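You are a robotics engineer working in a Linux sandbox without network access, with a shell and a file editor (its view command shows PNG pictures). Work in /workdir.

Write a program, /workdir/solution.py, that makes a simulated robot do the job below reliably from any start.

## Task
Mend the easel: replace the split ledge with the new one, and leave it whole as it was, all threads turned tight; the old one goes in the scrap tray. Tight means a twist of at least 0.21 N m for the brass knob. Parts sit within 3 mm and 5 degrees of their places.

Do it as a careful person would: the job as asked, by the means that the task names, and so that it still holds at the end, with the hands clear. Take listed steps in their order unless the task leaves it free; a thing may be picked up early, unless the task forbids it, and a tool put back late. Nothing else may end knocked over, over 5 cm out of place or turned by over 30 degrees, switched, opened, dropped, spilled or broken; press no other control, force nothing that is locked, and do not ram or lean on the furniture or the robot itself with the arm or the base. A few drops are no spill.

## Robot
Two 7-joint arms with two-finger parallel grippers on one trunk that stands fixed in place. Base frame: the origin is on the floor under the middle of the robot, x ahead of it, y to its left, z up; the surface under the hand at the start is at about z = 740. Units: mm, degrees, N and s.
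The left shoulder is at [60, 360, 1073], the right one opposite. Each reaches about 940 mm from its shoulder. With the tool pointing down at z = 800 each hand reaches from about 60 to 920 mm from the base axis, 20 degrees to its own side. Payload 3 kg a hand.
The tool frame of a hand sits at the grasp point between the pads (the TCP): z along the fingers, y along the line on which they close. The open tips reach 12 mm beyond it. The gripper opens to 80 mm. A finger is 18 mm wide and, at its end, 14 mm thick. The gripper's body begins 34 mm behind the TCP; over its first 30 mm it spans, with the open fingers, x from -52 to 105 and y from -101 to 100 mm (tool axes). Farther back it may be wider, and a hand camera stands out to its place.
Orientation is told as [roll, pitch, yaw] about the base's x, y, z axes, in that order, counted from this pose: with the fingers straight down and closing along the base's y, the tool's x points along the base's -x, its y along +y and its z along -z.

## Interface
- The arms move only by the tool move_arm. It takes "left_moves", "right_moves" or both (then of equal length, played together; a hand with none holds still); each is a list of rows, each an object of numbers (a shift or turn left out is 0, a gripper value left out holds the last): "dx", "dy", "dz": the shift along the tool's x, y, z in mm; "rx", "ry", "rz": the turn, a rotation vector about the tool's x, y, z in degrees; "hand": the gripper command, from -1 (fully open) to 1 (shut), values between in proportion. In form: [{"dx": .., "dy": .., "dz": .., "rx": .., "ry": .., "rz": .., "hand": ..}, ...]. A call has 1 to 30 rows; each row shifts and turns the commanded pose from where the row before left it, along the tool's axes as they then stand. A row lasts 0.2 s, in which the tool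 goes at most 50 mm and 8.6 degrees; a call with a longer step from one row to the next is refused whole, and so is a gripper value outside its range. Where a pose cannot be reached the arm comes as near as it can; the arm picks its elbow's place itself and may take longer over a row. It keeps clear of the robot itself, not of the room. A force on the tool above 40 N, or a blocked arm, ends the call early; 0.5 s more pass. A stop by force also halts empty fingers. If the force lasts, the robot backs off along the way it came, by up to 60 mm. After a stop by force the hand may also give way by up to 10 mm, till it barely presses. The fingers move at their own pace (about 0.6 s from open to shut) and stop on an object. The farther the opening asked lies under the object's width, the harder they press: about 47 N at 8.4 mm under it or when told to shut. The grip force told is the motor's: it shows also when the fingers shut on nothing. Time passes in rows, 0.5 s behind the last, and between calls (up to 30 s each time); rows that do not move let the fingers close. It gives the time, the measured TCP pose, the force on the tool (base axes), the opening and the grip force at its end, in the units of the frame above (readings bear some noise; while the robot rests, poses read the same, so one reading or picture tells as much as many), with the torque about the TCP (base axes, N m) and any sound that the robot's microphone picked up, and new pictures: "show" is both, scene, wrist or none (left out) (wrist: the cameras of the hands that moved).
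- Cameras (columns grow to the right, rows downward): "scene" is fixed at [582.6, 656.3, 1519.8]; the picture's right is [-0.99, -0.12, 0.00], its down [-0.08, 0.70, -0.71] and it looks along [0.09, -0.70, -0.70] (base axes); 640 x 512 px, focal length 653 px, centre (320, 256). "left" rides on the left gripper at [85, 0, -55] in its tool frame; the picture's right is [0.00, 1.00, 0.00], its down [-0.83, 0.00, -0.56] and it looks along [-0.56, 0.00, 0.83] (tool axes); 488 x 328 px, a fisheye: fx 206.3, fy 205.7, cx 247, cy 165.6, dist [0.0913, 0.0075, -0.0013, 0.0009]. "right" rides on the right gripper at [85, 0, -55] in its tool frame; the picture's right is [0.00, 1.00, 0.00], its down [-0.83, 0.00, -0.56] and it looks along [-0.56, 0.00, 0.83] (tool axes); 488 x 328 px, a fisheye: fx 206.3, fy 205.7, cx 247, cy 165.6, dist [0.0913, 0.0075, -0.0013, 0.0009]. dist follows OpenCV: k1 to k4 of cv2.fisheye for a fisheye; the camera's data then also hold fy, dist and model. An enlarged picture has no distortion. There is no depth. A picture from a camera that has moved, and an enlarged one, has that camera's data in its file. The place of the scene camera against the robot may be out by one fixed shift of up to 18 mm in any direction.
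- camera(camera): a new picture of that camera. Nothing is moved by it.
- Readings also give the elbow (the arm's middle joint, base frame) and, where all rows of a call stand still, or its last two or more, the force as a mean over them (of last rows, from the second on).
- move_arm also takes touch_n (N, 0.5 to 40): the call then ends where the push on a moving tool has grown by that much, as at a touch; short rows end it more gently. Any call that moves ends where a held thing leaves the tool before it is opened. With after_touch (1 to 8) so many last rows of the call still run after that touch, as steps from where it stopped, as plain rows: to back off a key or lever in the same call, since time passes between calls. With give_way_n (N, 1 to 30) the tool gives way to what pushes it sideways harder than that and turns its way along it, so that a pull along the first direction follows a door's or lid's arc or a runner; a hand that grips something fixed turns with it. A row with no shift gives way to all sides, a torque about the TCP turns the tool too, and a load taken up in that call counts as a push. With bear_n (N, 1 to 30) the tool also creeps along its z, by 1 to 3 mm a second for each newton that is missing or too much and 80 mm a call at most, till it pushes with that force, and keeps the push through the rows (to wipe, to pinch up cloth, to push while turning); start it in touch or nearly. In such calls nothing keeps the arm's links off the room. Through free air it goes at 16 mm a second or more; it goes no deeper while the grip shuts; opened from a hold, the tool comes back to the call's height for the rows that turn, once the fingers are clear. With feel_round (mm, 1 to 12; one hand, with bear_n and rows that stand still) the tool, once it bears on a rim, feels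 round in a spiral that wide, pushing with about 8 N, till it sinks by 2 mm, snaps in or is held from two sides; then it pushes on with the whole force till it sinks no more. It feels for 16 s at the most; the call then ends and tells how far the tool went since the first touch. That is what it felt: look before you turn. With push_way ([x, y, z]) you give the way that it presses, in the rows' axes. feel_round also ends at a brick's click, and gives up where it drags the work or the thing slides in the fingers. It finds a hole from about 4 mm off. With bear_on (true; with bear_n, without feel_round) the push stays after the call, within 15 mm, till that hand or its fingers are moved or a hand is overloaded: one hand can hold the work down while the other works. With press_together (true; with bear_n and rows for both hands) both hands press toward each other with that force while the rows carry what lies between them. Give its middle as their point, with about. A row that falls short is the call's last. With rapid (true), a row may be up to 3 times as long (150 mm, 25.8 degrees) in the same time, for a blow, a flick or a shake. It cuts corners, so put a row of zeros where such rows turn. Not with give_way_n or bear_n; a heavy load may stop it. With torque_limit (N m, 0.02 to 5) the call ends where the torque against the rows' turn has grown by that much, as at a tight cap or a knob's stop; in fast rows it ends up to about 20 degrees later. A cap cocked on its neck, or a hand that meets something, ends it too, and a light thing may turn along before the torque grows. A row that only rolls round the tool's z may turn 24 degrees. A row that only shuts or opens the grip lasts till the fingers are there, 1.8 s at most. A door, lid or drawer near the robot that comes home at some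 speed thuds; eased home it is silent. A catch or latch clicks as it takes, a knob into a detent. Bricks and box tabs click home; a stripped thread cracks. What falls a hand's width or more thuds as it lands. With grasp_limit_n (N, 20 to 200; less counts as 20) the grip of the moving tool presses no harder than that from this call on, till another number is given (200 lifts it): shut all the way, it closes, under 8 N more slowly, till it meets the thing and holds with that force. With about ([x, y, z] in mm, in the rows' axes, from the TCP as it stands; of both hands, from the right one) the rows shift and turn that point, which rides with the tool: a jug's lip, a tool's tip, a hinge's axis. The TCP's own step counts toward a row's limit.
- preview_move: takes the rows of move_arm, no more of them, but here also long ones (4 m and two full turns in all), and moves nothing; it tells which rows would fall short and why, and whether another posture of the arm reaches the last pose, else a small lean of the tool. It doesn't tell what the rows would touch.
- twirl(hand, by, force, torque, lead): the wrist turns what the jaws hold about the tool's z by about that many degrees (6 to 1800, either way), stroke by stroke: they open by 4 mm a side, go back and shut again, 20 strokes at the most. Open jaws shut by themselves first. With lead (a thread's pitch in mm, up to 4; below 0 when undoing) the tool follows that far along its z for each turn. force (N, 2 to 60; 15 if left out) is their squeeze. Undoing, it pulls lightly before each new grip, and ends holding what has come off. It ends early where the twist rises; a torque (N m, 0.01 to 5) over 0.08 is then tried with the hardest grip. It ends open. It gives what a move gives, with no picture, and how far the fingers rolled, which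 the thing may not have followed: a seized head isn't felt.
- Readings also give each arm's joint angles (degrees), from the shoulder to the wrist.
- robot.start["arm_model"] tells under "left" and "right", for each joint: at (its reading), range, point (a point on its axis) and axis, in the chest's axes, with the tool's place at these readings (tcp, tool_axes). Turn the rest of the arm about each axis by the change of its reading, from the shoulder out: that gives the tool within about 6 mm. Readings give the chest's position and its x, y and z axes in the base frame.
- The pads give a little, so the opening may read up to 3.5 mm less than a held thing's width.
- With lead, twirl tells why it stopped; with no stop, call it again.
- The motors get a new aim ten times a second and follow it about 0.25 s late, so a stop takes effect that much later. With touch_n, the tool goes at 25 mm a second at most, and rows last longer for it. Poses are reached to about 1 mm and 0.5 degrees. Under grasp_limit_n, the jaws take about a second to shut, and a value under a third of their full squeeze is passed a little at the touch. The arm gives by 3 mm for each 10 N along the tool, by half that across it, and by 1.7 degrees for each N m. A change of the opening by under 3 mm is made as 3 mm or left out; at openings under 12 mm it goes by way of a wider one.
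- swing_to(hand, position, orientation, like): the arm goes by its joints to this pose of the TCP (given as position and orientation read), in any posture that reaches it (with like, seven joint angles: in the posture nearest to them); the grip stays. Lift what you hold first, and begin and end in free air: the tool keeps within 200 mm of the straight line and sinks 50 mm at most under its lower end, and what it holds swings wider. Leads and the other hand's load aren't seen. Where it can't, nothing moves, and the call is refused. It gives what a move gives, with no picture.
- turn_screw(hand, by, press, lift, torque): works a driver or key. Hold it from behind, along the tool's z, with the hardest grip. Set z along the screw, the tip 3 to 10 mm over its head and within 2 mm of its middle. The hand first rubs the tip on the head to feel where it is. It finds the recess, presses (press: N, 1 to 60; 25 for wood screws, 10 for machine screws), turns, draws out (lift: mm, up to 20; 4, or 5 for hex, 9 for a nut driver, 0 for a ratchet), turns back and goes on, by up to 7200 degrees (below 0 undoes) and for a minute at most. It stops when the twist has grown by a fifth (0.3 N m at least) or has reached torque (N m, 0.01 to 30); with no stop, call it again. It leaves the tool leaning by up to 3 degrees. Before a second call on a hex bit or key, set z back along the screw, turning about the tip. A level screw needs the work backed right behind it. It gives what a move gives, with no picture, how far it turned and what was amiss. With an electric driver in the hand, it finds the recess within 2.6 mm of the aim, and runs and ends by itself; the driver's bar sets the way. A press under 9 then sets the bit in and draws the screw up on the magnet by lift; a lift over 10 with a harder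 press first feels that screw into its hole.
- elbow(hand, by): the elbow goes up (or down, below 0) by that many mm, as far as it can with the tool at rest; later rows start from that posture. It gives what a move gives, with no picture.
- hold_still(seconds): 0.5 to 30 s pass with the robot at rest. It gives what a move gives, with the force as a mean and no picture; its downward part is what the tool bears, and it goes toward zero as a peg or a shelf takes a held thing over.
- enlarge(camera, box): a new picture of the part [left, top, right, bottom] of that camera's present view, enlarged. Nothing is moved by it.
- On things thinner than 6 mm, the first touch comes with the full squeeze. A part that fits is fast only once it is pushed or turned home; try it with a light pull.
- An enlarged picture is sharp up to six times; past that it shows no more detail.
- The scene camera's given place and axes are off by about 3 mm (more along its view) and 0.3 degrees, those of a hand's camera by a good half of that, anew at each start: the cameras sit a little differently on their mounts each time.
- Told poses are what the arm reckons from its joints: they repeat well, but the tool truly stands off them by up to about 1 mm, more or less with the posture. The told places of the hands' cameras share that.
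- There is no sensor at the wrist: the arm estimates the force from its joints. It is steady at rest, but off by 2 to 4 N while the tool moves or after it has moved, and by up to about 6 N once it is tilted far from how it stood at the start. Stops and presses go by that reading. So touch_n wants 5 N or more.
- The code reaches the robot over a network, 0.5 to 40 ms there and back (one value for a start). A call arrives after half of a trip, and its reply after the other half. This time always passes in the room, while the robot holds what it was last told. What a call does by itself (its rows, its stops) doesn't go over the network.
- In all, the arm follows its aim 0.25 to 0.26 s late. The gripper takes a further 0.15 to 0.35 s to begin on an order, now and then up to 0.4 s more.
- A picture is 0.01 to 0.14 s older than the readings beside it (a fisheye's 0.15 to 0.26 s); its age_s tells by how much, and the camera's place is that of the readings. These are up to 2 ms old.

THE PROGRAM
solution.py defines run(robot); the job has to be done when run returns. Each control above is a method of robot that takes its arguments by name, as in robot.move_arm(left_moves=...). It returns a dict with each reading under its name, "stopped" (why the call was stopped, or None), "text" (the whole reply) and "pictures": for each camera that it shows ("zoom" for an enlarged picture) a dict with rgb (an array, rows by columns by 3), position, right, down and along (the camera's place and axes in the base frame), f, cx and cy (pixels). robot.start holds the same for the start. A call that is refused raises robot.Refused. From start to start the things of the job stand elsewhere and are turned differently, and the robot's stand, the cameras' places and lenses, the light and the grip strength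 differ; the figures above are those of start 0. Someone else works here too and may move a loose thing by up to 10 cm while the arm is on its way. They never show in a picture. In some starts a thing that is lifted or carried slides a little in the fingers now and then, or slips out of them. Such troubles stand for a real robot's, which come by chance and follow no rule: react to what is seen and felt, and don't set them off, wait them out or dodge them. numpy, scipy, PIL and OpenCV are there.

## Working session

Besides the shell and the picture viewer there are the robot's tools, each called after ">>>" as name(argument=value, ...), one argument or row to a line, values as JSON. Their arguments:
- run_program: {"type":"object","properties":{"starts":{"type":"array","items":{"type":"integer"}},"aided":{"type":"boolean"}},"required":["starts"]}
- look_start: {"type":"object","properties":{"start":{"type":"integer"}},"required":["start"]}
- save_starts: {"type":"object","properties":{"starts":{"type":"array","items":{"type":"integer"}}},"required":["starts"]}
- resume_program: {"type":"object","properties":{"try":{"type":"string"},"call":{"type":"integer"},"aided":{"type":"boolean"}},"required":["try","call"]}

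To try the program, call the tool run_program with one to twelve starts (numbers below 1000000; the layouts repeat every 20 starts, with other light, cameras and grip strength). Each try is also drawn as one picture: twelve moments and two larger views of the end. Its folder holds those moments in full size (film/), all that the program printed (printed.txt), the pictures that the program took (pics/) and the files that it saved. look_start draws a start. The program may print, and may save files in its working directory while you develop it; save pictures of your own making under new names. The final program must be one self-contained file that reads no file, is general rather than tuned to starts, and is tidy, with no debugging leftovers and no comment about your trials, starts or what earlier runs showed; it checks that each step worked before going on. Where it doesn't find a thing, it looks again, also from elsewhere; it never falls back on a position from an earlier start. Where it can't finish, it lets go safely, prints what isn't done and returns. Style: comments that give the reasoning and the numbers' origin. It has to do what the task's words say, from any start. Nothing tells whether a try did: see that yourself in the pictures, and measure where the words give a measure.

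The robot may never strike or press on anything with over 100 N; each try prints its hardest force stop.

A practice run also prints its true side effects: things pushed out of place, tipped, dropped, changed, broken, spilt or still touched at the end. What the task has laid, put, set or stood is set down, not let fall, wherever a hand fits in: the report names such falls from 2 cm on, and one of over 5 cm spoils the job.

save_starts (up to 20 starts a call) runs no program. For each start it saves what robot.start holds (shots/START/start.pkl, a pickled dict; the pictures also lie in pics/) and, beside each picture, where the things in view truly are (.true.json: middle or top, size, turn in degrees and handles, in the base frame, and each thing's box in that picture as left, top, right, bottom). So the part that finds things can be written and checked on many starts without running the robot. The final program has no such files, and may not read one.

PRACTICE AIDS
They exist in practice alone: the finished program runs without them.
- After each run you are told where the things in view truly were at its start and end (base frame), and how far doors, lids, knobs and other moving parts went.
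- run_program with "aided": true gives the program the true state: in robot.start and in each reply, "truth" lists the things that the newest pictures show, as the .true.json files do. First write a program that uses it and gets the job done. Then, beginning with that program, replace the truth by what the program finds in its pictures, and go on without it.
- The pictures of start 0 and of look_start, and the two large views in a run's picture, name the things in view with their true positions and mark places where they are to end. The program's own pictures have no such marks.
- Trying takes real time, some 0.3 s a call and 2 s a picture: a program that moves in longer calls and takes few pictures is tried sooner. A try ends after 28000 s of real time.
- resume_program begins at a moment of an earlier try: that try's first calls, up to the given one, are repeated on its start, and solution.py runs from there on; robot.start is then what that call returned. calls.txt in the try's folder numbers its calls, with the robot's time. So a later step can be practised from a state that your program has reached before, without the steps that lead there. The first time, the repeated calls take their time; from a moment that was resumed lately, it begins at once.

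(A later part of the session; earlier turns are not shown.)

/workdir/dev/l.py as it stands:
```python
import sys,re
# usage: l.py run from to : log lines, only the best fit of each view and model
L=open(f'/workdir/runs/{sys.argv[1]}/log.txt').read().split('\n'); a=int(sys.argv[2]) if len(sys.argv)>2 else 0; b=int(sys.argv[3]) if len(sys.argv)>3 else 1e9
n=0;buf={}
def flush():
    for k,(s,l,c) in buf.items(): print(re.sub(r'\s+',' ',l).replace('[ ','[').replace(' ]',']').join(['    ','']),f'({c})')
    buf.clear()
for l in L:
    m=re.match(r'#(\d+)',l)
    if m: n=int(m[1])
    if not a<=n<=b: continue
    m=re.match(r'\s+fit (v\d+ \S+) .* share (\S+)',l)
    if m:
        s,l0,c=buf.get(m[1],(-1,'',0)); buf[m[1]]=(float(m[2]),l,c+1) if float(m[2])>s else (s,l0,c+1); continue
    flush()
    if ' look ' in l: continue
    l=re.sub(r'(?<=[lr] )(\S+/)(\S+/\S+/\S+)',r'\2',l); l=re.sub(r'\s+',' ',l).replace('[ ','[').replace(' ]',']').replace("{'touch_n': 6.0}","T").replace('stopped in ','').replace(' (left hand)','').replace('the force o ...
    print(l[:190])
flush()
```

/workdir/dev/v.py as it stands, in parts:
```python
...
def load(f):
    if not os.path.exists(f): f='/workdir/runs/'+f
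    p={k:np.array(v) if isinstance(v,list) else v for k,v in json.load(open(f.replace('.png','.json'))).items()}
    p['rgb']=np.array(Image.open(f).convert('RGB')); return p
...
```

View /workdir/runs/016_start2/film.png

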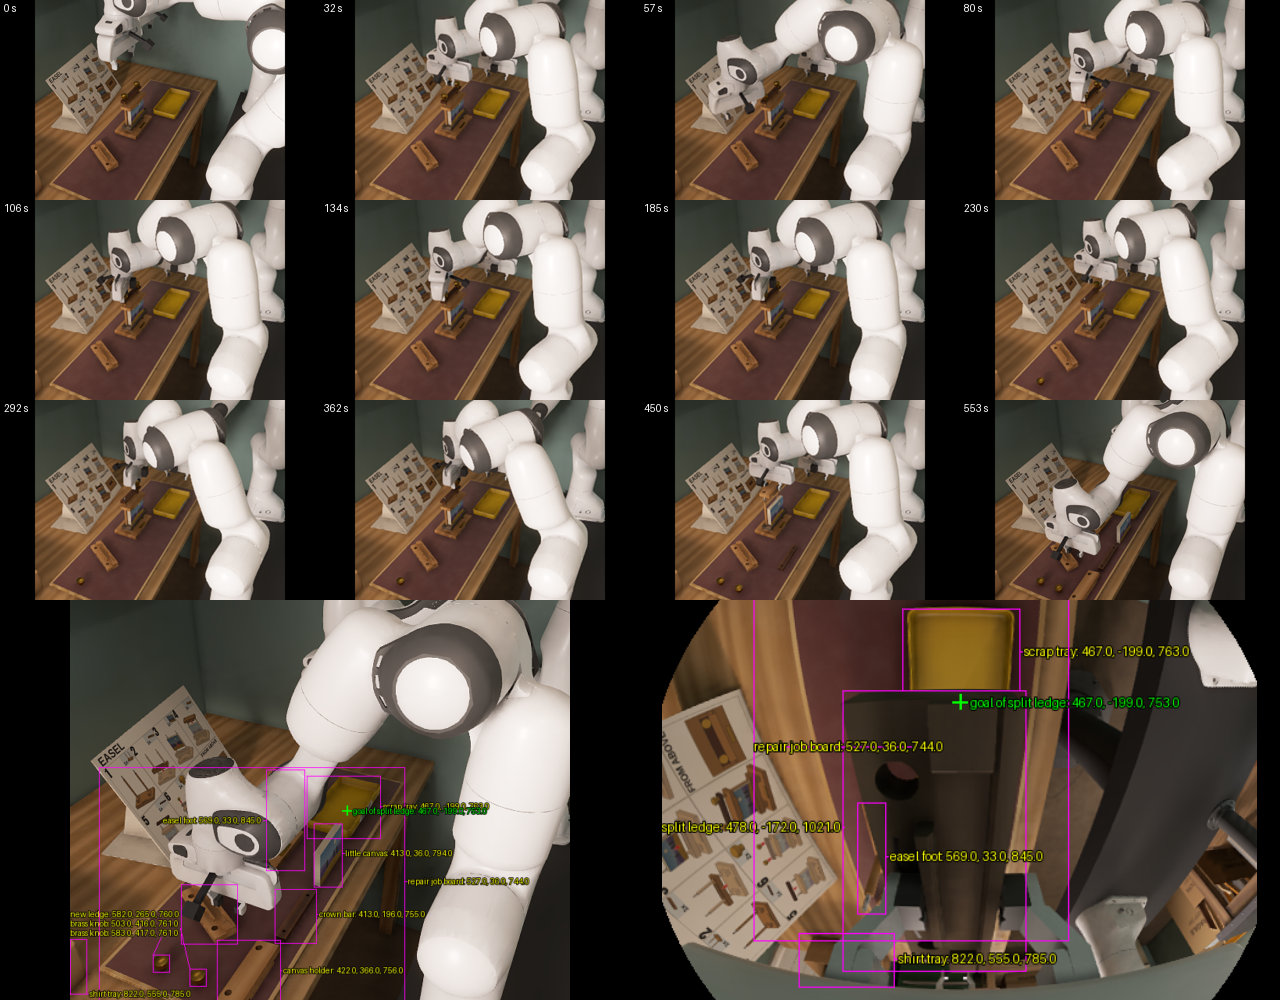

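```bash
cd /workdir; python3 dev/l.py 016_start2 285 330; ls runs/016_start2 | grep -v '^v0'; ls runs/016_start2/film; tail -22 runs/016_start2/calls.txt | cut -c1-200
```

```text
#285 475s l reach_round/feel_to/move T [554.5 41.5 889.8] [-0.3 -0.1 -89.7] F[-0.6 -0.5 1.4] Tz 0.28 w34.3 g0.0 q7 -53 
#286 476s l reach_round/feel_to/move T [554.9 41.2 882.8] [0.2 0.1 -89.7] F[-1.8 -0.6 1.3] Tz 0.29 w34.3 g0.1 q7 -52 
     fit v287 CANVAS [554.44 35.51 799.63] [0. 0. 0.02] share 0.99 moved [-0.02 1.84 0.33] (3)
#288 478s l pick/reach_round/move T [553.6 44.5 881.7] [-0.1 -0.1 -90.] F[0.2 -0.5 0.2] Tz 0.14 w34.3 g0.1 q7 -53 
#289 479s l pick/clasp/set_fingers [553.6 44.5 881.7] [-0.1 -0.1 -90.] F[0.2 -0.6 0.3] Tz 0.13 w15.6 g36.1 q7 -53 
#290 486s l draw_off/feel_to/move T [553.8 44.2 1031.9] [-0.1 -0.1 -90.] F[-0.9 -1. -1.6] Tz 0.04 w15.6 g35.9 q7 -56 
#291 486s l draw_off/feel_to/move T [553.9 44.1 1031.7] [-0.1 -0.1 -90.] F[-0.9 -1. -1.6] Tz 0.04 w15.6 g36.5 q7 -56 
#292 487s l withdraw/rise/move [553.8 44.4 1046.2] [-0.1 -0.1 -90.] F[-0.7 -1. -1.9] Tz -0.01 w15.6 g36.0 q7 -56 
== park left
#293 489s l go/travel/move [413. 44.9 1045.] [-0.1 -0.1 -90.] F[0.2 -1.2 -0.5] Tz 0.12 w15.6 g35.8 q7 -51 
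#294 491s l go/travel/move [412.9 44.9 881.1] [-0.1 -0.1 -90.] F[-1.1 -0.1 1.3] Tz 0.15 w15.6 g35.7 q7 -46 
== see_load left
     fit v295 CANVAS [413.1 36.54 798.77] [0.3 0.25 0.09] share 0.98 moved [0.2 0.63 -0.27] (1)
 in hand [-0.8 0.55 -0.71] [0.15 0.4 -0.1]
#296 494s l set_down/feel_to/move T [411.9 45.4 840.4] [0.1 -0.5 -90.5] F[-1.4 -0.4 0.4] Tz 0.31 w15.6 g36.2 q7 -43 
#297 496s l set_down/feel_to/move T [412.1 44.9 831.6] [0.1 -0.1 -90.5] F[-0.7 -1. 2.4] Tz 0.3 w15.6 g36.1 q7 -42 STOP row 7: touch; the commanded pose now li 
#298 497s l set_down/feel_to/move T [412.3 44.9 831.7] [0.2 -0.2 -89.9] F[-0.6 -0.7 1.7] Tz 0.35 w15.6 g36.2 q7 -41 STOP row 3: touch; the commanded pose now li 
#299 498s l set_down/let_go/set_fingers [412.3 45. 831.6] [0.2 -0.2 -89.9] F[-0.7 -0.5 1.3] Tz 0.32 w33.6 g0.1 q7 -41 
#300 499s l withdraw/rise/move [411.4 44.9 873.6] [0.2 -0.2 -89.9] F[-0.6 -0.4 -0.8] Tz 0.03 w33.6 g0.1 q7 -44 
== scrap split ledge
#301 502s l go/travel/move [474.7 336.4 888.5] [0. -0.1 -90.2] F[-1. -1.8 -0.2] Tz 0.09 w33.6 g0.0 q7 -87 
== calibrate right
#302 503s r go/travel/move [473.3 -264.2 975.4] [0. -0.3 90.2] F[-0.9 -0.1 0.8] Tz -0.18 w80.0 g0.0 q7 -73 
#303 506s r go/travel/move [573.5 34. 1018.8] [0.1 -0.2 90.2] F[-0.7 -0.1 0.9] Tz -0.09 w80.0 g0.0 q7 -54 
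     fit v304 EASEL [573.96 32.74 753.58] [0. 0. 0.15] share 0.67 moved [0. -1.04 4.28] (3)
#305 508s r go/travel/move [574.9 33.4 1023.8] [-0.2 0.2 90.2] F[-0.8 0. 0.2] Tz -0.11 w80.0 g0.0 q7 -54 
     fit v306 EASEL [574.11 32.54 753.86] [-0.06 -0.02 0.15] share 0.67 moved [0.15 -0.2 0.42] (3)
#307 511s r go/travel/move [573.7 32.3 1023.6] [0.2 0. -179.8] F[0.1 0.3 0.8] Tz -0.07 w80.0 g0.1 q7 -142 
     fit v308 EASEL [573.06 33.97 750.92] [0.21 0.22 -0.18] share 0.59 moved [-0.9 1.23 -2.51] (5)
#309 519s r go/travel/move [573.8 32.5 1023.6] [0.2 0.2 0.] F[-0.1 -1. 2.1] Tz -0.12 w80.0 g0.0 q7 33 
     fit v310 EASEL [574.09 32.83 752.04] [0.1 -0.13 0.09] share 0.65 moved [-0.42 0.35 1.66] (5)
 camera [-0.17 0.32 0.] [-0.04 0.06 0.01] easel [573.7 32.89 752.3] [0. 0. 0.01]
== settle_height right 
 camera [-0.17 0.32 3.01] [-0.04 0.06 0.01] easel [573.7 32.89 749.3] [0. 0. 0.01]
#311 525s r go/travel/move [554. 25.4 1004.9] [-0.2 0.2 90.3] F[0.2 -1. 0.7] Tz -0.13 w80.0 g0.1 q7 -53 
     fit v312 EASEL [573.68 32.72 749.3] [0. 0. -0.05] share 0.67 moved [-0.01 -0.17 0.] (1)
#313 527s r pick/reach_round/set_fingers [554. 25.4 1004.9] [-0.2 0.2 90.2] F[0.2 -1. 0.8] Tz -0.11 w48.1 g0.0 q7 -53 
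#314 528s r go/travel/move [553.4 23.7 927.7] [0.2 -0.1 90.2] F[-0.8 -0.7 1.] Tz -0.09 w48.1 g0.0 q7 -55 
#315 533s r reach_round/feel_to/move T [553.6 24.5 819.2] [0.1 -0.1 89.7] F[-0.7 -1.6 1.1] Tz 0.01 w48.1 g0.1 q7 -55 
#316 535s r reach_round/feel_to/move T [553.7 24.5 812.9] [0.1 -0.1 89.7] F[-0.2 -1.4 1.] Tz 0.01 w48.1 g0.1 q7 -55 
     fit v317 LEDGE [573.94 34.58 783.85] [0. 0. 0.06] share 0.75 moved [0.25 1.87 -1.45] (3)
#318 536s r pick/reach_round/move T [553.2 26.9 811.1] [-0.6 0.1 90.2] F[0.1 -1.8 2.] Tz -0.09 w48.1 g0.5 q7 -55 
#319 538s r pick/clasp/set_fingers [553.5 27. 811.4] [-0.3 0.3 90.2] F[0.3 -1.9 3.2] Tz -0.1 w29.2 g35.8 q7 -55 
#320 544s r draw_off/feel_to/move T [552.8 27. 960.9] [-0.4 0.2 90.2] F[-0.9 -0.3 -1.1] Tz -0.2 w29.2 g35.8 q7 -54 
#321 545s r draw_off/feel_to/move T [552.7 27. 975.8] [-0.4 0.2 90.2] F[-0.3 -0.7 -1.5] Tz -0.15 w29.2 g35.9 q7 -54 
#322 546s r withdraw/rise/move [552.7 26.7 990.7] [-0.4 0.2 90.2] F[-0.3 -0.2 -1.9] Tz -0.04 w29.2 g36.2 q7 -53 
#323 549s r go/travel/move [476.8 -171.6 1042.5] [-0.1 0.2 90.5] F[0.4 -0.5 -0.2] Tz -0.11 w29.4 g36.2 q7 -63 STOP row 9 (right hand): the arm was blocked (forearm on something outside); the
!! scrap Setback('the right arm stopped: row 9 (right hand): the arm was blocked (forearm on something outside); the commanded pose is now the measured one')
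== scrap split ledge
#324 550s r go/travel/move [473.9 -175.6 1039.9] [0.4 0.6 90.6] F[0.3 -0.8 -0.2] Tz -0.05 w29.4 g35.6 q7 -63 STOP row 2 (right hand): the arm was blocked (forearm on something outside); the 
!! scrap Setback('the right arm stopped: row 2 (right hand): the arm was blocked (forearm on something outside); the commanded pose is now the measured one')
== scrap split ledge
#325 551s r go/travel/move [473.2 -175.8 1039.4] [0.6 0.7 90.7] F[0.4 -0.9 0.] Tz -0.07 w29.4 g36.5 q7 -63 STOP row 2 (right hand): the arm was blocked (forearm on something outside); the co
!! scrap Setback('the right arm stopped: row 2 (right hand): the arm was blocked (forearm on something outside); the commanded pose is now the measured one')
== scrap split ledge
#326 552s r go/travel/move [470.4 -178. 1038.] [0.9 1. 90.7] F[0.2 -1.1 -0.2] Tz -0.1 w29.4 g36.4 q7 -63 STOP row 2 (right hand): the arm was blocked (forearm on something outside); the comm
!! scrap Setback('the right arm stopped: row 2 (right hand): the arm was blocked (forearm on something outside); the commanded pose is now the measured one')
== scrap split ledge
#327 552s r go/travel/move [469.9 -178.3 1037.2] [1.1 1.1 90.8] F[0.3 -1.2 -0.1] Tz -0.09 w29.2 g35.4 q7 -64 STOP row 2 (right hand): the arm was blocked (forearm on something outside); the 
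!! scrap Setback('the right arm stopped: row 2 (right hand): the arm was blocked (forearm on something outside); the commanded pose is now the measured one')
== scrap split ledge
#328 553s r go/travel/move [469.4 -178.5 1036.9] [1.2 1.1 90.8] F[0.2 -1.1 -0.3] Tz -0.05 w29.2 g35.8 q7 -64 STOP row 2 (right hand): the arm was blocked (forearm on something outside); the 
!! scrap Setback('the right arm stopped: row 2 (right hand): the arm was blocked (forearm on something outside); the commanded pose is now the measured one')
== park right
!! park GiveUp('there is no room to lay down the split ledge')

calls.txt
film
film.png
fits.pkl
log.txt
pics
printed.txt
solution.py
00_0s.png
01_32s.png
02_57s.png
03_80s.png
04_106s.png
05_134s.png
06_185s.png
07_230s.png
08_292s.png
09_362s.png
10_450s.png
11_553s.png
307 511.1 s move_arm
308 511.1 s enlarge
309 519.3 s move_arm
310 519.4 s enlarge
311 525.3 s move_arm
312 525.3 s enlarge
313 526.6 s move_arm
314 528.0 s move_arm
315 533.1 s move_arm
316 534.6 s move_arm
317 534.6 s enlarge
318 536.0 s move_arm
319 537.6 s move_arm
320 544.1 s move_arm
321 545.4 s move_arm
322 546.4 s move_arm
323 548.9 s move_arm
324 549.8 s move_arm
325 550.6 s move_arm
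326 551.5 s move_arm
327 552.3 s move_arm
328 553.2 s move_arm
```

```bash
cd /workdir; grep -l "something outside" runs/*/log.txt runs/*/printed.txt 2>/dev/null; grep -h "something outside" runs/*/log.txt | cut -c1-220 | head -20; cat dev/v.py | head -80; ls dev; python3 - <<'E'
import pickle
for s in range(20):
    d=pickle.load(open(f'/workdir/shots/{s}/start.pkl','rb'))
    print(s,d['right_position'],d['right_elbow'],d['right_joint angles'],d['left_elbow'],d['pictures']['scene']['position'], d['chest position'])
E
```

```text
runs/016_start2/log.txt
runs/005_start1/printed.txt
runs/005_start8/printed.txt
runs/016_start2/printed.txt
#323 549s r scrap/find_tray/hunt/overview/go/travel/move  [ 476.8 -171.6 1042.5] [-0.1  0.2 90.5] F[ 0.4 -0.5 -0.2] Tz -0.11 w29.4 g36.2 q7 -63 STOP stopped in row 9 (right hand): the arm was blocked (forearm on somethin
!! scrap Setback('the right arm stopped: stopped in row 9 (right hand): the arm was blocked (forearm on something outside); the commanded pose is now the measured one')
#324 550s r scrap/find_tray/hunt/overview/go/travel/move  [ 473.9 -175.6 1039.9] [ 0.4  0.6 90.6] F[ 0.3 -0.8 -0.2] Tz -0.05 w29.4 g35.6 q7 -63 STOP stopped in row 2 (right hand): the arm was blocked (forearm on somethin
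!! scrap Setback('the right arm stopped: stopped in row 2 (right hand): the arm was blocked (forearm on something outside); the commanded pose is now the measured one')
#325 551s r scrap/find_tray/hunt/overview/go/travel/move  [ 473.2 -175.8 1039.4] [ 0.6  0.7 90.7] F[ 0.4 -0.9  0. ] Tz -0.07 w29.4 g36.5 q7 -63 STOP stopped in row 2 (right hand): the arm was blocked (forearm on somethin
!! scrap Setback('the right arm stopped: stopped in row 2 (right hand): the arm was blocked (forearm on something outside); the commanded pose is now the measured one')
#326 552s r scrap/find_tray/hunt/overview/go/travel/move  [ 470.4 -178.  1038. ] [ 0.9  1.  90.7] F[ 0.2 -1.1 -0.2] Tz -0.1 w29.4 g36.4 q7 -63 STOP stopped in row 2 (right hand): the arm was blocked (forearm on something
!! scrap Setback('the right arm stopped: stopped in row 2 (right hand): the arm was blocked (forearm on something outside); the commanded pose is now the measured one')
#327 552s r scrap/find_tray/hunt/overview/go/travel/move  [ 469.9 -178.3 1037.2] [ 1.1  1.1 90.8] F[ 0.3 -1.2 -0.1] Tz -0.09 w29.2 g35.4 q7 -64 STOP stopped in row 2 (right hand): the arm was blocked (forearm on somethin
!! scrap Setback('the right arm stopped: stopped in row 2 (right hand): the arm was blocked (forearm on something outside); the commanded pose is now the measured one')
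#328 553s r scrap/find_tray/hunt/overview/go/travel/move  [ 469.4 -178.5 1036.9] [ 1.2  1.1 90.8] F[ 0.2 -1.1 -0.3] Tz -0.05 w29.2 g35.8 q7 -64 STOP stopped in row 2 (right hand): the arm was blocked (forearm on somethin
!! scrap Setback('the right arm stopped: stopped in row 2 (right hand): the arm was blocked (forearm on something outside); the commanded pose is now the measured one')
import json,glob,sys,os
from PIL import Image
for f in sorted(glob.glob('/workdir/src/[0-3]*.py')): exec(compile(open(f).read(),f,'exec'))
np.set_printoptions(precision=2,suppress=True,linewidth=170)
def load(f):
    if not os.path.exists(f): f='/workdir/runs/'+f
    p={k:np.array(v) if isinstance(v,list) else v for k,v in json.load(open(f.replace('.png','.json'))).items()}
    p['rgb']=np.array(Image.open(f).convert('RGB')); return p
def draw(view,items,k=2,crop=None):
    im=cv2.resize(view.rgb,None,fx=k,fy=k,interpolation=cv2.INTER_CUBIC)
    allp=[]
    for (model,T),col in zip(items,[(0,255,0),(0,255,255),(255,0,255),(255,255,0)]*4):
        P,D=view.outline(model,T)
        for u,v in view.project(P)*k: cv2.circle(im,(int((u-.5)*8),int((v-.5)*8)),6,col,-1,cv2.LINE_AA,3); allp.append((u,v))
    if crop and allp:
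        a=np.maximum(np.min(allp,0)-crop,0).astype(int);b=(np.max(allp,0)+crop).astype(int); im=im[a[1]:b[1],a[0]:b[0]]
    return im
def sheet(ims,cols=3,f='/workdir/dev/m.png'):
    rows=[ims[i:i+cols] for i in range(0,len(ims),cols)]
    W=max(sum(i.shape[1] for i in r) for r in rows);H=sum(max(i.shape[0] for i in r) for r in rows)
    o=np.zeros((H,W,3),np.uint8);y=0
    for r in rows:
        x=0
        for i in r: o[y:y+i.shape[0],x:x+i.shape[1]]=i;x+=i.shape[1]
        y+=max(i.shape[0] for i in r)
    Image.fromarray(o).save(f); print(o.shape)
def show(T): return f"{T[:3,3]} {turn_of(T)}"
def truth(k):
    d={}
    for c in ['scene','left','right']:
        for o in json.load(open(f'/workdir/shots/{k}/pics/000_{c}.true.json'))['things']: d[o['name']]=o
    return d
build.sh
e1.py
e2.py
e3.py
e4.py
e5.py
e6.py
e7.py
e8.py
e9.py
f.py
fk.py
l.py
lib0.py
m.png
m.py
only_survey.py
scenes0.png
scenes12.png
scenes18.png
scenes6.png
t1.py
t10.py
t11.py
t2.py
t3.py
t4.py
t5.py
t6.py
t7.py
t8.py
t9.py
tail.py
tri.py
v.py
0 [454.6, -169.4, 1211.9] [-11.1, -279.9, 1382.1] [-20.9, -28.9, 36.8, 120.3, 16.9, 83.9, 10.5] [29.9, 351.1, 1397.9] [ 582.6  656.3 1519.8] [-0.0, 0.1, 1073.1]
1 [392.8, -118.5, 1189.2] [-44.9, -316.0, 1379.0] [-1.5, -31.8, 29.6, 127.9, 15.3, 80.8, 21.7] [153.0, 344.8, 1386.1] [ 161.   669.5 1150.5] [-0.1, -0.0, 1073.0]
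2 [626.8, -228.4, 1128.8] [159.1, -328.0, 1383.0] [38.9, 4.3, -26.6, 105.1, 2.0, 71.0, 11.6] [17.2, 354.0, 1397.0] [  40.8  917.4 1590.8] [-0.2, 0.0, 1072.9]
3 [463.6, -142.8, 1139.6] [7.0, -284.9, 1386.0] [-18.5, -24.5, 40.8, 127.2, 16.5, 72.5, 14.5] [96.9, 355.0, 1397.1] [ 388.5   83.7 1786.4] [0.1, -0.1, 1073.0]
4 [515.0, -194.2, 1152.4] [55.0, -328.9, 1398.1] [-4.3, -14.9, 22.0, 121.7, 5.8, 72.2, 15.2] [162.2, 338.9, 1382.2] [ 216.7  566.7 1482.3] [-0.1, -0.1, 1072.9]
5 [473.7, -240.2, 1210.5] [2.2, -331.0, 1393.0] [-4.6, -24.6, 16.8, 122.2, 7.0, 81.5, 9.8] [117.8, 348.8, 1394.0] [ 169.    96.4 1770.7] [-0.0, -0.2, 1072.9]
6 [642.7, -219.4, 1190.2] [175.9, -333.9, 1376.9] [9.0, 6.8, 4.9, 92.4, -0.6, 80.8, 13.9] [141.9, 348.1, 1389.0] [-179.3 1103.5 1834.9] [-0.1, 0.1, 1073.0]
7 [649.4, -179.5, 1216.6] [195.0, -323.1, 1368.0] [12.2, 10.7, 5.5, 83.3, -1.0, 86.0, 17.7] [96.0, 359.0, 1398.0] [ 157.7   -3.7 1786.2] [-0.0, -0.3, 1073.0]
8 [458.8, -158.2, 1209.6] [-4.1, -283.0, 1384.1] [-20.2, -27.3, 37.7, 119.3, 16.4, 83.2, 12.3] [142.0, 350.8, 1389.1] [ 155.3  579.3 1444.1] [0.3, -0.0, 1073.0]
9 [396.4, -106.9, 1149.2] [-44.1, -299.1, 1377.0] [-6.6, -31.8, 36.2, 131.8, 18.7, 75.6, 20.4] [-9.0, 365.0, 1391.9] [   6.4  901.2 1591.7] [0.0, -0.1, 1072.9]
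10 [526.1, -216.6, 1124.7] [74.0, -363.0, 1399.0] [22.9, -12.5, -5.4, 124.5, -1.3, 68.0, 18.1] [115.1, 343.2, 1395.0] [ 279.4  556.1 1544. ] [0.2, 0.0, 1073.0]
11 [448.0, -185.5, 1134.8] [-23.9, -268.0, 1375.2] [-22.7, -31.9, 39.6, 132.8, 20.5, 73.8, 6.4] [20.8, 355.9, 1396.9] [   0.   750.2 1568.9] [-0.1, 0.0, 1073.0]
12 [455.0, -168.4, 1200.8] [-12.0, -277.7, 1381.1] [-21.2, -29.1, 37.5, 121.9, 17.4, 82.4, 10.2] [42.1, 353.0, 1398.9] [ 249.4   62.3 1777.1] [0.1, 0.1, 1072.9]
13 [513.6, -235.1, 1152.6] [43.0, -325.9, 1397.0] [-8.9, -17.5, 21.7, 124.0, 6.7, 72.4, 9.8] [89.0, 350.1, 1398.0] [ 321.7   19.8 1768. ] [-0.2, 0.0, 1073.0]
14 [646.6, -213.5, 1161.4] [179.9, -331.9, 1375.1] [10.9, 7.6, 3.3, 95.6, -0.5, 76.8, 14.3] [124.0, 349.2, 1393.0] [ 226.7  906.4 1664.3] [0.2, -0.2, 1073.0]
15 [635.5, -193.8, 1189.3] [172.1, -322.0, 1377.0] [25.5, 6.7, -10.0, 92.7, 1.2, 80.6, 15.3] [167.0, 345.9, 1381.1] [  68.7  593.3 1400.1] [0.1, -0.0, 1073.1]
16 [444.1, -195.4, 1144.3] [-27.2, -286.1, 1378.9] [-16.9, -31.1, 33.6, 133.1, 17.3, 74.3, 8.0] [154.1, 349.1, 1386.0] [  16.7  960.1 1661.1] [-0.1, 0.0, 1073.1]
17 [447.1, -188.2, 1199.2] [-20.0, -296.9, 1383.1] [-13.9, -29.4, 30.1, 124.7, 14.4, 81.6, 10.7] [132.1, 348.8, 1391.1] [ 263.6   30.5 1765.2] [0.2, 0.0, 1073.0]
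18 [437.1, -210.8, 1143.2] [-14.0, -371.0, 1391.0] [14.6, -27.7, 5.9, 135.7, 3.0, 71.9, 19.0] [156.0, 331.0, 1383.8] [ 348.6 -230.6 1819.9] [0.0, -0.0, 1073.1]
19 [656.7, -215.4, 1131.6] [191.0, -331.9, 1370.9] [9.1, 9.7, 4.9, 97.2, -0.8, 73.1, 14.1] [61.0, 354.9, 1400.0] [-147.1 1608.6 2094. ] [-0.1, -0.1, 1073.1]
```

View /workdir/runs/016_start2/film/00_0s.png

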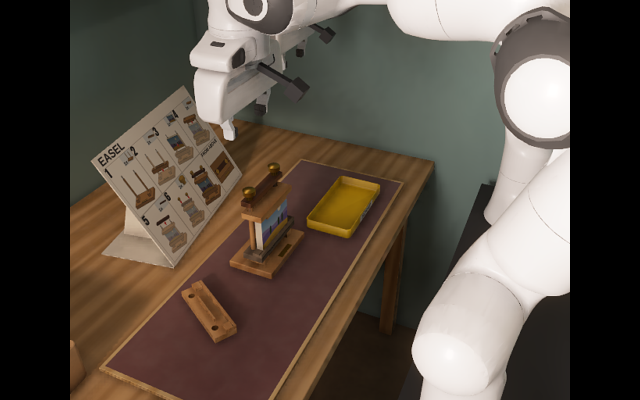

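```bash
cd /workdir; grep -B2 -A6 "something outside" runs/005_start1/printed.txt | cut -c1-260 | head -40; echo ======; grep -B2 -A6 "something outside" runs/005_start8/printed.txt | cut -c1-260 | head -40; cat dev/fk.py; ls runs; python3 - <<'E'
import pickle
d=pickle.load(open(f'/workdir/shots/2/start.pkl','rb'))
print(d['arm_model']['right'])
E
```

```text
go [ 392.8 -118.5 1189.2] t 1.3 right [392.8, -118.5, 1189.2] [0.0, 0.0, 0.1] F [0.1, -0.2, 0.2] T [0.03, 0.02, 0.0] w 80.1 0.0 q [-1.5, -31.8, 29.6, 127.9, 15.3, 80.8, 21.7]  
go [ 450. -380. 1080.] t 3.9 right [416.1, -226.9, 1143.1] [0.2, 0.3, 37.9] F [1.6, 0.2, 0.2] T [0.08, 0.2, 0.12] w 80.1 0.1 q [-2.0, -34.1, 18.6, 138.9, 10.7, 74.3, -27.3] STOP stopped in row 7 (right hand): the arm was blocked (forearm on something outside);
go [ 621.6  265.3 1114.7] t 4.6 left [621.6, 265.3, 1114.7] [0.0, 0.0, 0.0] F [-1.6, -0.3, -0.6] T [0.08, -0.1, 0.05] w 80.1 0.0 q [5.7, 2.2, 3.9, 109.3, -0.2, 68.6, 9.7]  
go [ 450.  380. 1080.] t 7.5 left [450.5, 380.0, 1079.7] [-0.1, -0.2, -90.3] F [0.3, -1.3, 1.5] T [0.29, 0.05, 0.05] w 80.1 0.0 q [8.1, -28.4, -10.3, 145.4, -5.2, 62.9, -88.8]  
go [ 672.   90. 1020.] t 10.0 left [673.1, 90.8, 1018.9] [-0.1, 0.2, -90.0] F [-0.8, 0.0, 1.0] T [0.21, 0.09, 0.0] w 39.9 0.2 q [21.2, 23.9, 3.0, 93.4, -1.5, 62.9, -65.4]  
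go [672.  90. 952.] t 10.9 left [672.1, 90.0, 952.8] [0.0, 0.0, -90.0] F [0.1, -1.1, 2.8] T [0.29, 0.08, 0.05] w 39.9 0.0 q [21.0, 27.8, 3.2, 97.5, -1.9, 54.8, -65.1]  
wind t 12.8 left [672.2, 90.4, 952.7] [0.0, 0.2, 140.2] F [0.6, -1.0, 1.3] T [0.2, 0.21, 0.12] w 39.9 0.2 q [3.4, 29.7, 23.6, 97.5, -13.8, 55.5, -187.7]  
stroke t 19.9 left [672.0, 89.9, 954.0] [0.0, 0.3, 139.9] F [0.5, 0.2, 1.5] T [0.13, 0.25, 0.06] w 38.1 0.0 q [2.3, 29.9, 25.0, 97.5, -14.7, 55.6, -187.4]  
--
   truth 278 [('brass knob', [522.0, 366.0, 761.0], 27.0, 0), ('brass knob', [637.0, -39.0, 950.0], -167.0, 0)]
go [ 491.4  -45.1 1040. ] t 179.9 right [491.4, -44.5, 1039.4] [-0.2, -0.3, 89.7] F [0.0, -0.3, 0.1] T [0.06, -0.03, 0.22] w 50.0 0.1 q [7.8, -0.6, 28.3, 124.1, 0.5, 56.1, -53.9]  
go [ 450. -380. 1080.] t 182.0 right [461.2, -281.7, 1066.7] [0.0, -0.4, 90.0] F [-0.9, 0.8, -0.4] T [0.01, -0.06, 0.18] w 50.0 0.1 q [0.4, -24.4, 9.9, 144.1, 5.1, 60.0, -83.2] STOP stopped in row 8 (right hand): the arm was blocked (forearm on something outsi
go [ 672.   35. 1020.] t 182.7 right [461.0, -280.5, 1067.1] [0.0, -0.3, 90.1] F [-0.2, 0.7, -0.2] T [0.05, -0.06, 0.12] w 46.9 0.1 q [0.5, -24.3, 9.9, 144.1, 5.1, 60.0, -83.1] STOP stopped in row 2 (right hand): the arm was blocked (forearm on something outsi
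go [672.  35. 956.] t 186.0 right [672.9, 34.2, 956.7] [0.0, -0.3, 90.1] F [0.4, 0.6, 1.2] T [0.01, 0.17, 0.15] w 46.9 0.1 q [18.9, 40.1, 18.7, 78.9, -13.1, 63.0, -50.7]  
go [672.  35. 931.] t 187.5 right [672.1, 35.2, 944.9] [0.1, -0.3, 90.1] F [1.1, 1.9, 2.1] T [0.01, 0.14, 0.13] w 46.9 0.1 q [19.1, 40.9, 18.6, 79.3, -13.3, 61.9, -50.5] STOP stopped in row 1 (right hand): the force on the tool changed by as much as was asked;
grip 15 t 189.4 right [672.4, 34.7, 945.0] [0.1, -0.3, 90.1] F [2.5, 0.9, 3.2] T [-0.11, 0.22, 0.14] w 14.7 0.0 q [19.1, 40.8, 18.5, 79.3, -13.3, 62.0, -50.5]  
go [672.  35. 965.] t 190.3 right [671.9, 35.6, 963.7] [0.1, -0.3, 90.1] F [1.3, 0.4, 0.0] T [0.04, 0.16, 0.06] w 15.0 0.0 q [19.0, 39.7, 18.8, 78.4, -12.9, 63.9, -50.7]  
   truth 295 [('crown bar', [651.0, 15.0, 927.0], -106.0, 0), ('easel foot', [647.0, 16.0, 845.0], -106.0, 0)]
go [ 742. -295. 1000.] t 192.7 right [741.3, -294.5, 999.8] [0.1, -0.4, 90.2] F [0.3, 0.2, 0.4] T [0.05, 0.05, 0.03] w 15.0 0.1 q [-6.6, 28.3, 14.5, 90.5, -7.2, 62.2, -80.6]  
======
go [ 458.8 -158.2 1209.6] t 0.9 right [458.8, -158.2, 1209.5] [0.0, 0.0, 0.0] F [0.2, 0.0, 0.2] T [0.0, 0.01, 0.0] w 80.1 0.1 q [-20.2, -27.3, 37.7, 119.3, 16.4, 83.2, 12.3]  
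go [ 450. -380. 1080.] t 4.5 right [451.0, -338.3, 1103.5] [0.0, -0.3, 74.2] F [-0.4, -0.6, -1.3] T [-0.11, -0.02, 0.1] w 80.1 0.0 q [-15.9, -30.4, 16.8, 142.6, 9.5, 67.0, -79.2] STOP stopped in row 12 (right hand): the arm was blocked (forearm on something ou
go [ 619.2  295.1 1178.4] t 5.2 left [619.2, 295.1, 1178.4] [0.0, 0.0, 0.0] F [-1.1, 1.0, 0.9] T [-0.04, -0.1, -0.11] w 80.1 0.1 q [1.9, 0.0, 4.7, 102.7, 0.0, 77.3, 6.6]  
go [ 450.  380. 1080.] t 8.1 left [450.0, 379.6, 1079.3] [0.1, 0.0, -90.2] F [-1.7, 0.7, 0.4] T [0.06, -0.12, -0.17] w 80.1 0.1 q [6.5, -28.5, -8.7, 145.6, -4.6, 62.6, -89.3]  
go [ 672.   90. 1020.] t 10.6 left [672.2, 91.4, 1020.8] [-0.1, 0.1, -90.1] F [-1.3, 0.2, 0.7] T [-0.05, -0.04, -0.17] w 40.0 0.2 q [19.8, 23.6, 4.6, 93.6, -2.1, 63.0, -65.2]  
go [672.  90. 952.] t 11.6 left [672.5, 89.9, 952.0] [0.1, 0.0, -90.1] F [-1.5, 0.3, 0.8] T [-0.03, -0.1, -0.05] w 40.0 0.1 q [19.7, 27.9, 4.7, 97.6, -2.7, 54.5, -64.7]  
wind t 13.3 left [672.4, 89.6, 952.3] [0.3, 0.1, 139.5] F [-0.7, 0.3, -0.1] T [-0.05, 0.01, -0.08] w 40.0 0.1 q [2.1, 30.3, 25.3, 97.1, -14.7, 55.9, -187.9]  
stroke t 20.4 left [672.6, 90.4, 952.3] [-0.1, 0.1, 139.3] F [-1.5, 0.7, 0.5] T [-0.13, -0.1, -0.07] w 38.1 0.2 q [1.7, 30.3, 25.8, 97.3, -15.4, 55.9, -187.6]  
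--
   truth 331 [('brass knob', [522.0, 365.0, 761.0], 60.0, 0), ('brass knob', [492.0, -45.0, 761.0], -115.0, 0)]
go [ 492.5  -45.1 1040. ] t 204.9 right [492.9, -44.6, 1039.9] [0.0, 0.1, 89.7] F [0.0, 0.5, 0.0] T [-0.08, 0.14, 0.06] w 49.7 0.1 q [1.2, -0.2, 34.9, 123.5, 0.1, 56.7, -53.6]  
go [ 450. -380. 1080.] t 207.7 right [450.5, -353.7, 1075.9] [0.1, -0.1, 89.9] F [0.6, -0.3, 0.0] T [0.06, 0.09, 0.04] w 49.7 0.1 q [-9.4, -28.3, 9.5, 145.9, 5.2, 62.2, -93.4] STOP stopped in row 9 (right hand): the arm was blocked (forearm on something outsid
go [ 672.   35. 1020.] t 208.5 right [450.8, -352.6, 1076.1] [0.0, -0.1, 89.9] F [-0.1, 0.1, 0.3] T [-0.03, -0.04, 0.02] w 49.7 0.1 q [-9.3, -28.2, 9.6, 145.9, 5.2, 62.2, -93.2] STOP stopped in row 2 (right hand): the arm was blocked (forearm on something outs
go [672.  35. 956.] t 209.3 right [451.2, -351.6, 1076.3] [0.0, -0.1, 89.9] F [-0.3, -0.1, -0.1] T [-0.02, -0.14, 0.06] w 49.7 0.0 q [-9.3, -28.2, 9.7, 145.8, 5.3, 62.2, -93.1] STOP stopped in row 2 (right hand): the arm was blocked (forearm on something outsi
go [672.  35. 931.] t 210.2 right [452.5, -350.0, 1074.9] [0.1, -0.1, 89.9] F [0.4, -0.2, -0.5] T [-0.06, 0.12, 0.06] w 49.7 0.1 q [-9.1, -27.9, 9.8, 145.7, 5.3, 62.0, -92.9] STOP stopped in row 1 (right hand): the arm was blocked (forearm on something outside
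grip 15 t 211.6 right [452.2, -349.9, 1074.6] [0.2, -0.1, 90.0] F [0.4, -0.2, -0.2] T [-0.02, 0.14, 0.02] w 14.7 0.0 q [-9.1, -27.8, 9.8, 145.7, 5.2, 62.0, -92.9]  
go [672.  35. 965.] t 212.5 right [452.5, -348.9, 1074.5] [0.1, -0.1, 90.0] F [0.1, -0.1, -0.7] T [-0.08, -0.1, 0.1] w 14.7 0.0 q [-9.0, -27.8, 9.8, 145.7, 5.3, 62.0, -92.8] STOP stopped in row 2 (right hand): the arm was blocked (forearm on something outside)
   truth 348 [('crown bar', [672.0, 36.0, 927.0], -90.0, 0)]
go [ 742. -295. 1000.] t 213.4 right [452.9, -348.6, 1074.2] [0.2, -0.1, 89.9] F [0.3, -0.2, -0.4] T [-0.1, -0.07, 0.0] w 14.7 0.0 q [-9.0, -27.7, 9.9, 145.7, 5.3, 61.9, -92.7] STOP stopped in row 1 (right hand): the arm was blocked (forearm on something outsi
go [ 742. -295.  771.] t 214.2 right [453.5, -348.1, 1074.1] [0.0, -0.1, 90.0] F [-0.3, -0.2, -0.6] T [-0.05, 0.05, 0.05] w 14.7 0.0 q [-9.0, -27.5, 10.0, 145.6, 5.3, 61.7, -92.7] STOP stopped in row 2 (right hand): the arm was blocked (forearm on something ou
go [ 742. -295.  751.] t 215.6 right [453.5, -347.4, 1074.0] [0.2, -0.1, 90.0] F [-0.2, -0.2, -0.1] T [-0.13, -0.05, 0.06] w 14.7 0.1 q [-8.9, -27.6, 9.9, 145.6, 5.3, 61.9, -92.6] STOP stopped in row 1 (right hand): the arm was blocked (forearm on something ou
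grip 48 t 216.5 right [453.5, -347.3, 1074.0] [0.2, -0.1, 90.0] F [-0.5, -0.4, -0.2] T [-0.12, -0.01, 0.08] w 47.7 0.0 q [-8.9, -27.6, 10.0, 145.6, 5.3, 61.9, -92.6]  
go [ 742. -295.  860.] t 217.3 right [453.9, -347.3, 1073.6] [0.1, 0.0, 90.1] F [-0.5, -0.3, -0.1] T [0.03, -0.1, 0.14] w 47.7 0.1 q [-9.0, -27.4, 10.0, 145.5, 5.3, 61.8, -92.6] STOP stopped in row 2 (right hand): the arm was blocked (forearm on something outs
   truth 354 [('crown bar', [672.0, 36.0, 927.0], -90.0, 0)]
go [ 742. -295. 1020.] t 218.1 right [453.9, -346.9, 1073.0] [0.2, -0.1, 90.0] F [-0.7, -0.2, 0.1] T [-0.13, -0.19, 0.14] w 47.7 0.1 q [-8.9, -27.4, 10.0, 145.6, 5.3, 61.8, -92.5] STOP stopped in row 2 (right hand): the arm was blocked (forearm on something ou
go [ 661.   35. 1020.] t 218.9 right [454.2, -345.8, 1073.2] [0.2, -0.1, 90.0] F [-0.5, -0.6, -0.4] T [-0.09, -0.21, 0.13] w 71.7 0.0 q [-8.8, -27.3, 10.1, 145.5, 5.3, 61.8, -92.4] STOP stopped in row 2 (right hand): the arm was blocked (forearm on something o
go [661.  35. 924.] t 221.9 right [645.5, -21.9, 952.6] [-1.4, 0.9, 87.5] F [0.9, -6.3, 0.8] T [-0.11, 0.05, -0.14] w 71.9 0.3 q [11.4, 30.5, 22.2, 96.0, -15.3, 55.7, -48.1] STOP stopped in row 12 (right hand): the force on the tool passed its limit at 46 N (t
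go [661.  35. 899.] t 222.9 right [647.2, -21.7, 952.9] [-1.2, 0.8, 87.2] F [0.9, -5.5, 1.6] T [-0.06, -0.09, -0.27] w 71.9 0.9 q [11.4, 30.8, 22.2, 95.4, -15.2, 56.0, -48.0] STOP stopped in row 1 (right hand): the force on the tool changed by as much as was a
grip 39 t 224.1 right [647.5, -22.8, 956.2] [-1.4, 0.7, 87.4] F [2.7, -10.2, 6.8] T [-0.01, -0.33, -0.23] w 39.4 1.1 q [11.2, 30.5, 22.3, 95.6, -15.1, 56.0, -48.3]  
go [661.  35. 972.] t 225.9 right [659.2, 34.2, 987.1] [-2.7, 1.0, 87.2] F [-7.8, -16.5, 31.3] T [-0.32, -0.71, -0.39] w 38.3 0.1 q [17.1, 35.8, 22.0, 82.5, -16.9, 63.3, -44.6]  
   truth 371 [('canvas holder', [670.0, 79.0, 915.0], -83.0, 21), ('easel foot', [677.0, 62.0, 871.0], -83.0, 21)]
go [ 712. -140. 1000.] t 227.6 right [713.9, -133.8, 979.6] [-0.8, 0.5, 88.5] F [-0.1, 0.2, 0.7] T [0.01, -0.01, -0.08] w 38.9 0.1 q [2.6, 31.3, 20.4, 90.1, -12.9, 60.3, -61.9]  
import pickle,numpy as np
from scipy.spatial.transform import Rotation as Rot
np.set_printoptions(precision=0,suppress=True,linewidth=150)
def fk(m,q):
    R=np.eye(3);t=np.zeros(3);pts=[]
    for i in range(7):
        p=np.array(m['point'][i]);a=np.array(m['axis'][i]);a=a/np.linalg.norm(a)
        pts.append(R@p+t)
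        r=Rot.from_rotvec(a*np.radians(q[i]-m['at'][i])).as_matrix()
        t=R@(p-r@p)+t;R=R@r
    pts.append(R@np.array(m['tcp'])+t)
    return np.array(pts)+[0,0,1073],R@np.array(m['tool_axes']).T
if __name__=='__main__':
    m=pickle.load(open('shots/1/start.pkl','rb'))['arm_model']['right']
    for q in ([-2.0,-34.1,18.6,138.9,10.7,74.3,-27.3],[0.4,-24.4,9.9,144.1,5.1,60.0,-83.2],[-7.5,-7.3,16.3,128.1,2.9,58.8,-83.0],[-15.9,-30.4,16.8,142.6,9.5,67.0,-79.2],[-9.4,-28.3,9.5,145.9,5.2,62.2,-93.4],[-9.7,-8.9,17.7,129.6,3.0,58.5,-83.5],[-5.5,-40.2,12.2,143.0,8.3,76.7,1.8]):
        P,R=fk(m,q);print(P[3],P[4],P[6],P[7])
002_start1
003_start1
004_start1
005_start1
005_start8
006_start1
007_start1
008_start8
009_start8
010_start8
011_start8
012_start8
013_start14
013_start4
013_start5
014_start14
014_start4
014_start5
014_start8
015_start14
015_start4
015_start5
015_start8
016_start0
016_start14
016_start2
016_start4
016_start5
016_start7
{'at': [38.86, 4.33, -26.65, 105.09, 2.05, 71.03, 11.62], 'range': [[-164.0, 164.0], [-99.0, 99.0], [-164.0, 164.0], [6.0, 174.0], [-164.0, 164.0], [-33.0, 179.0], [-209.0, 119.0]], 'point': [[60.0, -360.0, 0.0], [60.0, -360.0, 0.0], [78.6, -345.0, 315.1], [159.1, -327.7, 309.5], [540.4, -246.3, 262.8], [540.4, -246.3, 262.8], [626.7, -228.6, 155.9]], 'axis': [[0.0, 0.0, 1.0], [-0.6274, 0.7787, 0.0], [0.0588, 0.0474, 0.9971], [-0.2125, 0.9766, -0.0339], [0.9265, 0.1904, -0.3247], [-0.2013, 0.9795, -0.0001], [0.0004, 0.0, -1.0]], 'slides': [False, False, False, False, False, False, False], 'tcp': [626.7, -228.6, 55.9], 'tool_axes': [[-1.0, 0.0001, -0.0004], [0.0001, 1.0, 0.0], [0.0004, 0.0, -1.0]]}
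```

```bash
cd /workdir; python3 - <<'E'
import pickle,numpy as np
from PIL import Image
ims=[]
for s in [1,8,15,19,4,10]:
    d=pickle.load(open(f'/workdir/shots/{s}/start.pkl','rb'))
    ims.append(np.array(Image.fromarray(d['pictures']['scene']['rgb']).resize((500,400))))
Image.fromarray(np.vstack([np.hstack(ims[:3]),np.hstack(ims[3:])])).save('dev/m.png')
E
```

```text
(no output)
```

View /workdir/dev/m.png

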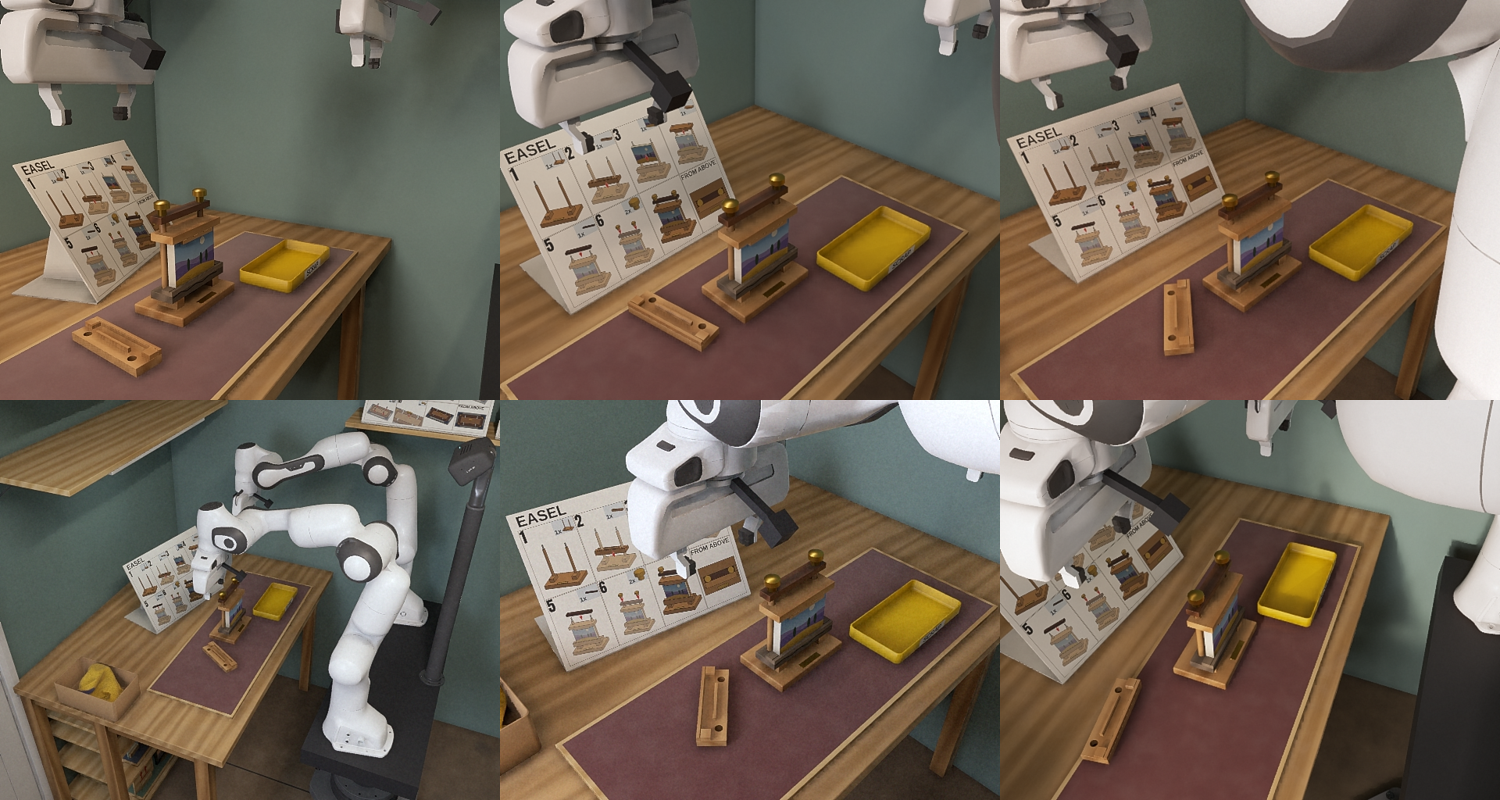

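```bash
cd /workdir; python3 dev/fk.py; python3 - <<'E'
import pickle,numpy as np,cv2
from PIL import Image
d=pickle.load(open(f'/workdir/shots/19/start.pkl','rb'))
im=d['pictures']['scene']['rgb']
print(im.shape, {k:v for k,v in d['pictures']['scene'].items() if k!='rgb'})
Image.fromarray(cv2.resize(im[:200,340:],None,fx=4,fy=4,interpolation=cv2.INTER_CUBIC)).save('dev/m.png')
import json
for s in range(20):
    t={}
    for c in ['scene','left','right']:
        for o in json.load(open(f'/workdir/shots/{s}/pics/000_{c}.true.json'))['things']: t[o['name']]=o
    o=t['crown bar']; print(s,o.get('middle'), sorted(set(t)-{'crown bar','new ledge','little canvas','canvas holder','brass knob','split ledge','easel scrap','scrap tray'}))
E
```

```text
[ -51. -330. 1379.] [ 331. -243. 1351.] [ 417. -227. 1244.] [ 416. -227. 1144.]
[   3. -346. 1394.] [ 373. -293. 1274.] [ 461. -282. 1167.] [ 461. -282. 1067.]
[ 101. -342. 1397.] [ 469. -291. 1269.] [ 556. -279. 1162.] [ 557. -278. 1062.]
[ -22. -312. 1386.] [ 363. -332. 1310.] [ 451. -339. 1203.] [ 451. -338. 1103.]
[ -15. -334. 1390.] [ 363. -349. 1283.] [ 451. -354. 1176.] [ 451. -354. 1076.]
[  93. -340. 1397.] [ 461. -296. 1270.] [ 550. -286. 1163.] [ 550. -286. 1063.]
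[ -80. -329. 1366.] [ 312. -304. 1357.] [ 400. -300. 1250.] [ 400. -300. 1150.]
(512, 640, 3) {'position': array([-147.1, 1608.6, 2094. ]), 'right': array([-0.9163, -0.4005,  0.    ]), 'down': array([-0.2291,  0.5242, -0.8202]), 'along': array([ 0.3285, -0.7516, -0.5721]), 'f': 703.4, 'cx': 320.0, 'cy': 256.0, 'age_s': 0.048}
0 None []
1 None ['easel foot', 'repair job board']
2 None ['leaflet']
3 None []
4 None []
5 None []
6 None []
7 None []
8 None []
9 None ['easel foot', 'repair job board']
10 None ['easel foot', 'repair job board']
11 None []
12 None []
13 None []
14 None ['leaflet']
15 None []
16 None ['easel foot', 'leaflet']
17 None []
18 None ['easel foot']
19 None ['easel foot', 'leaflet']
```

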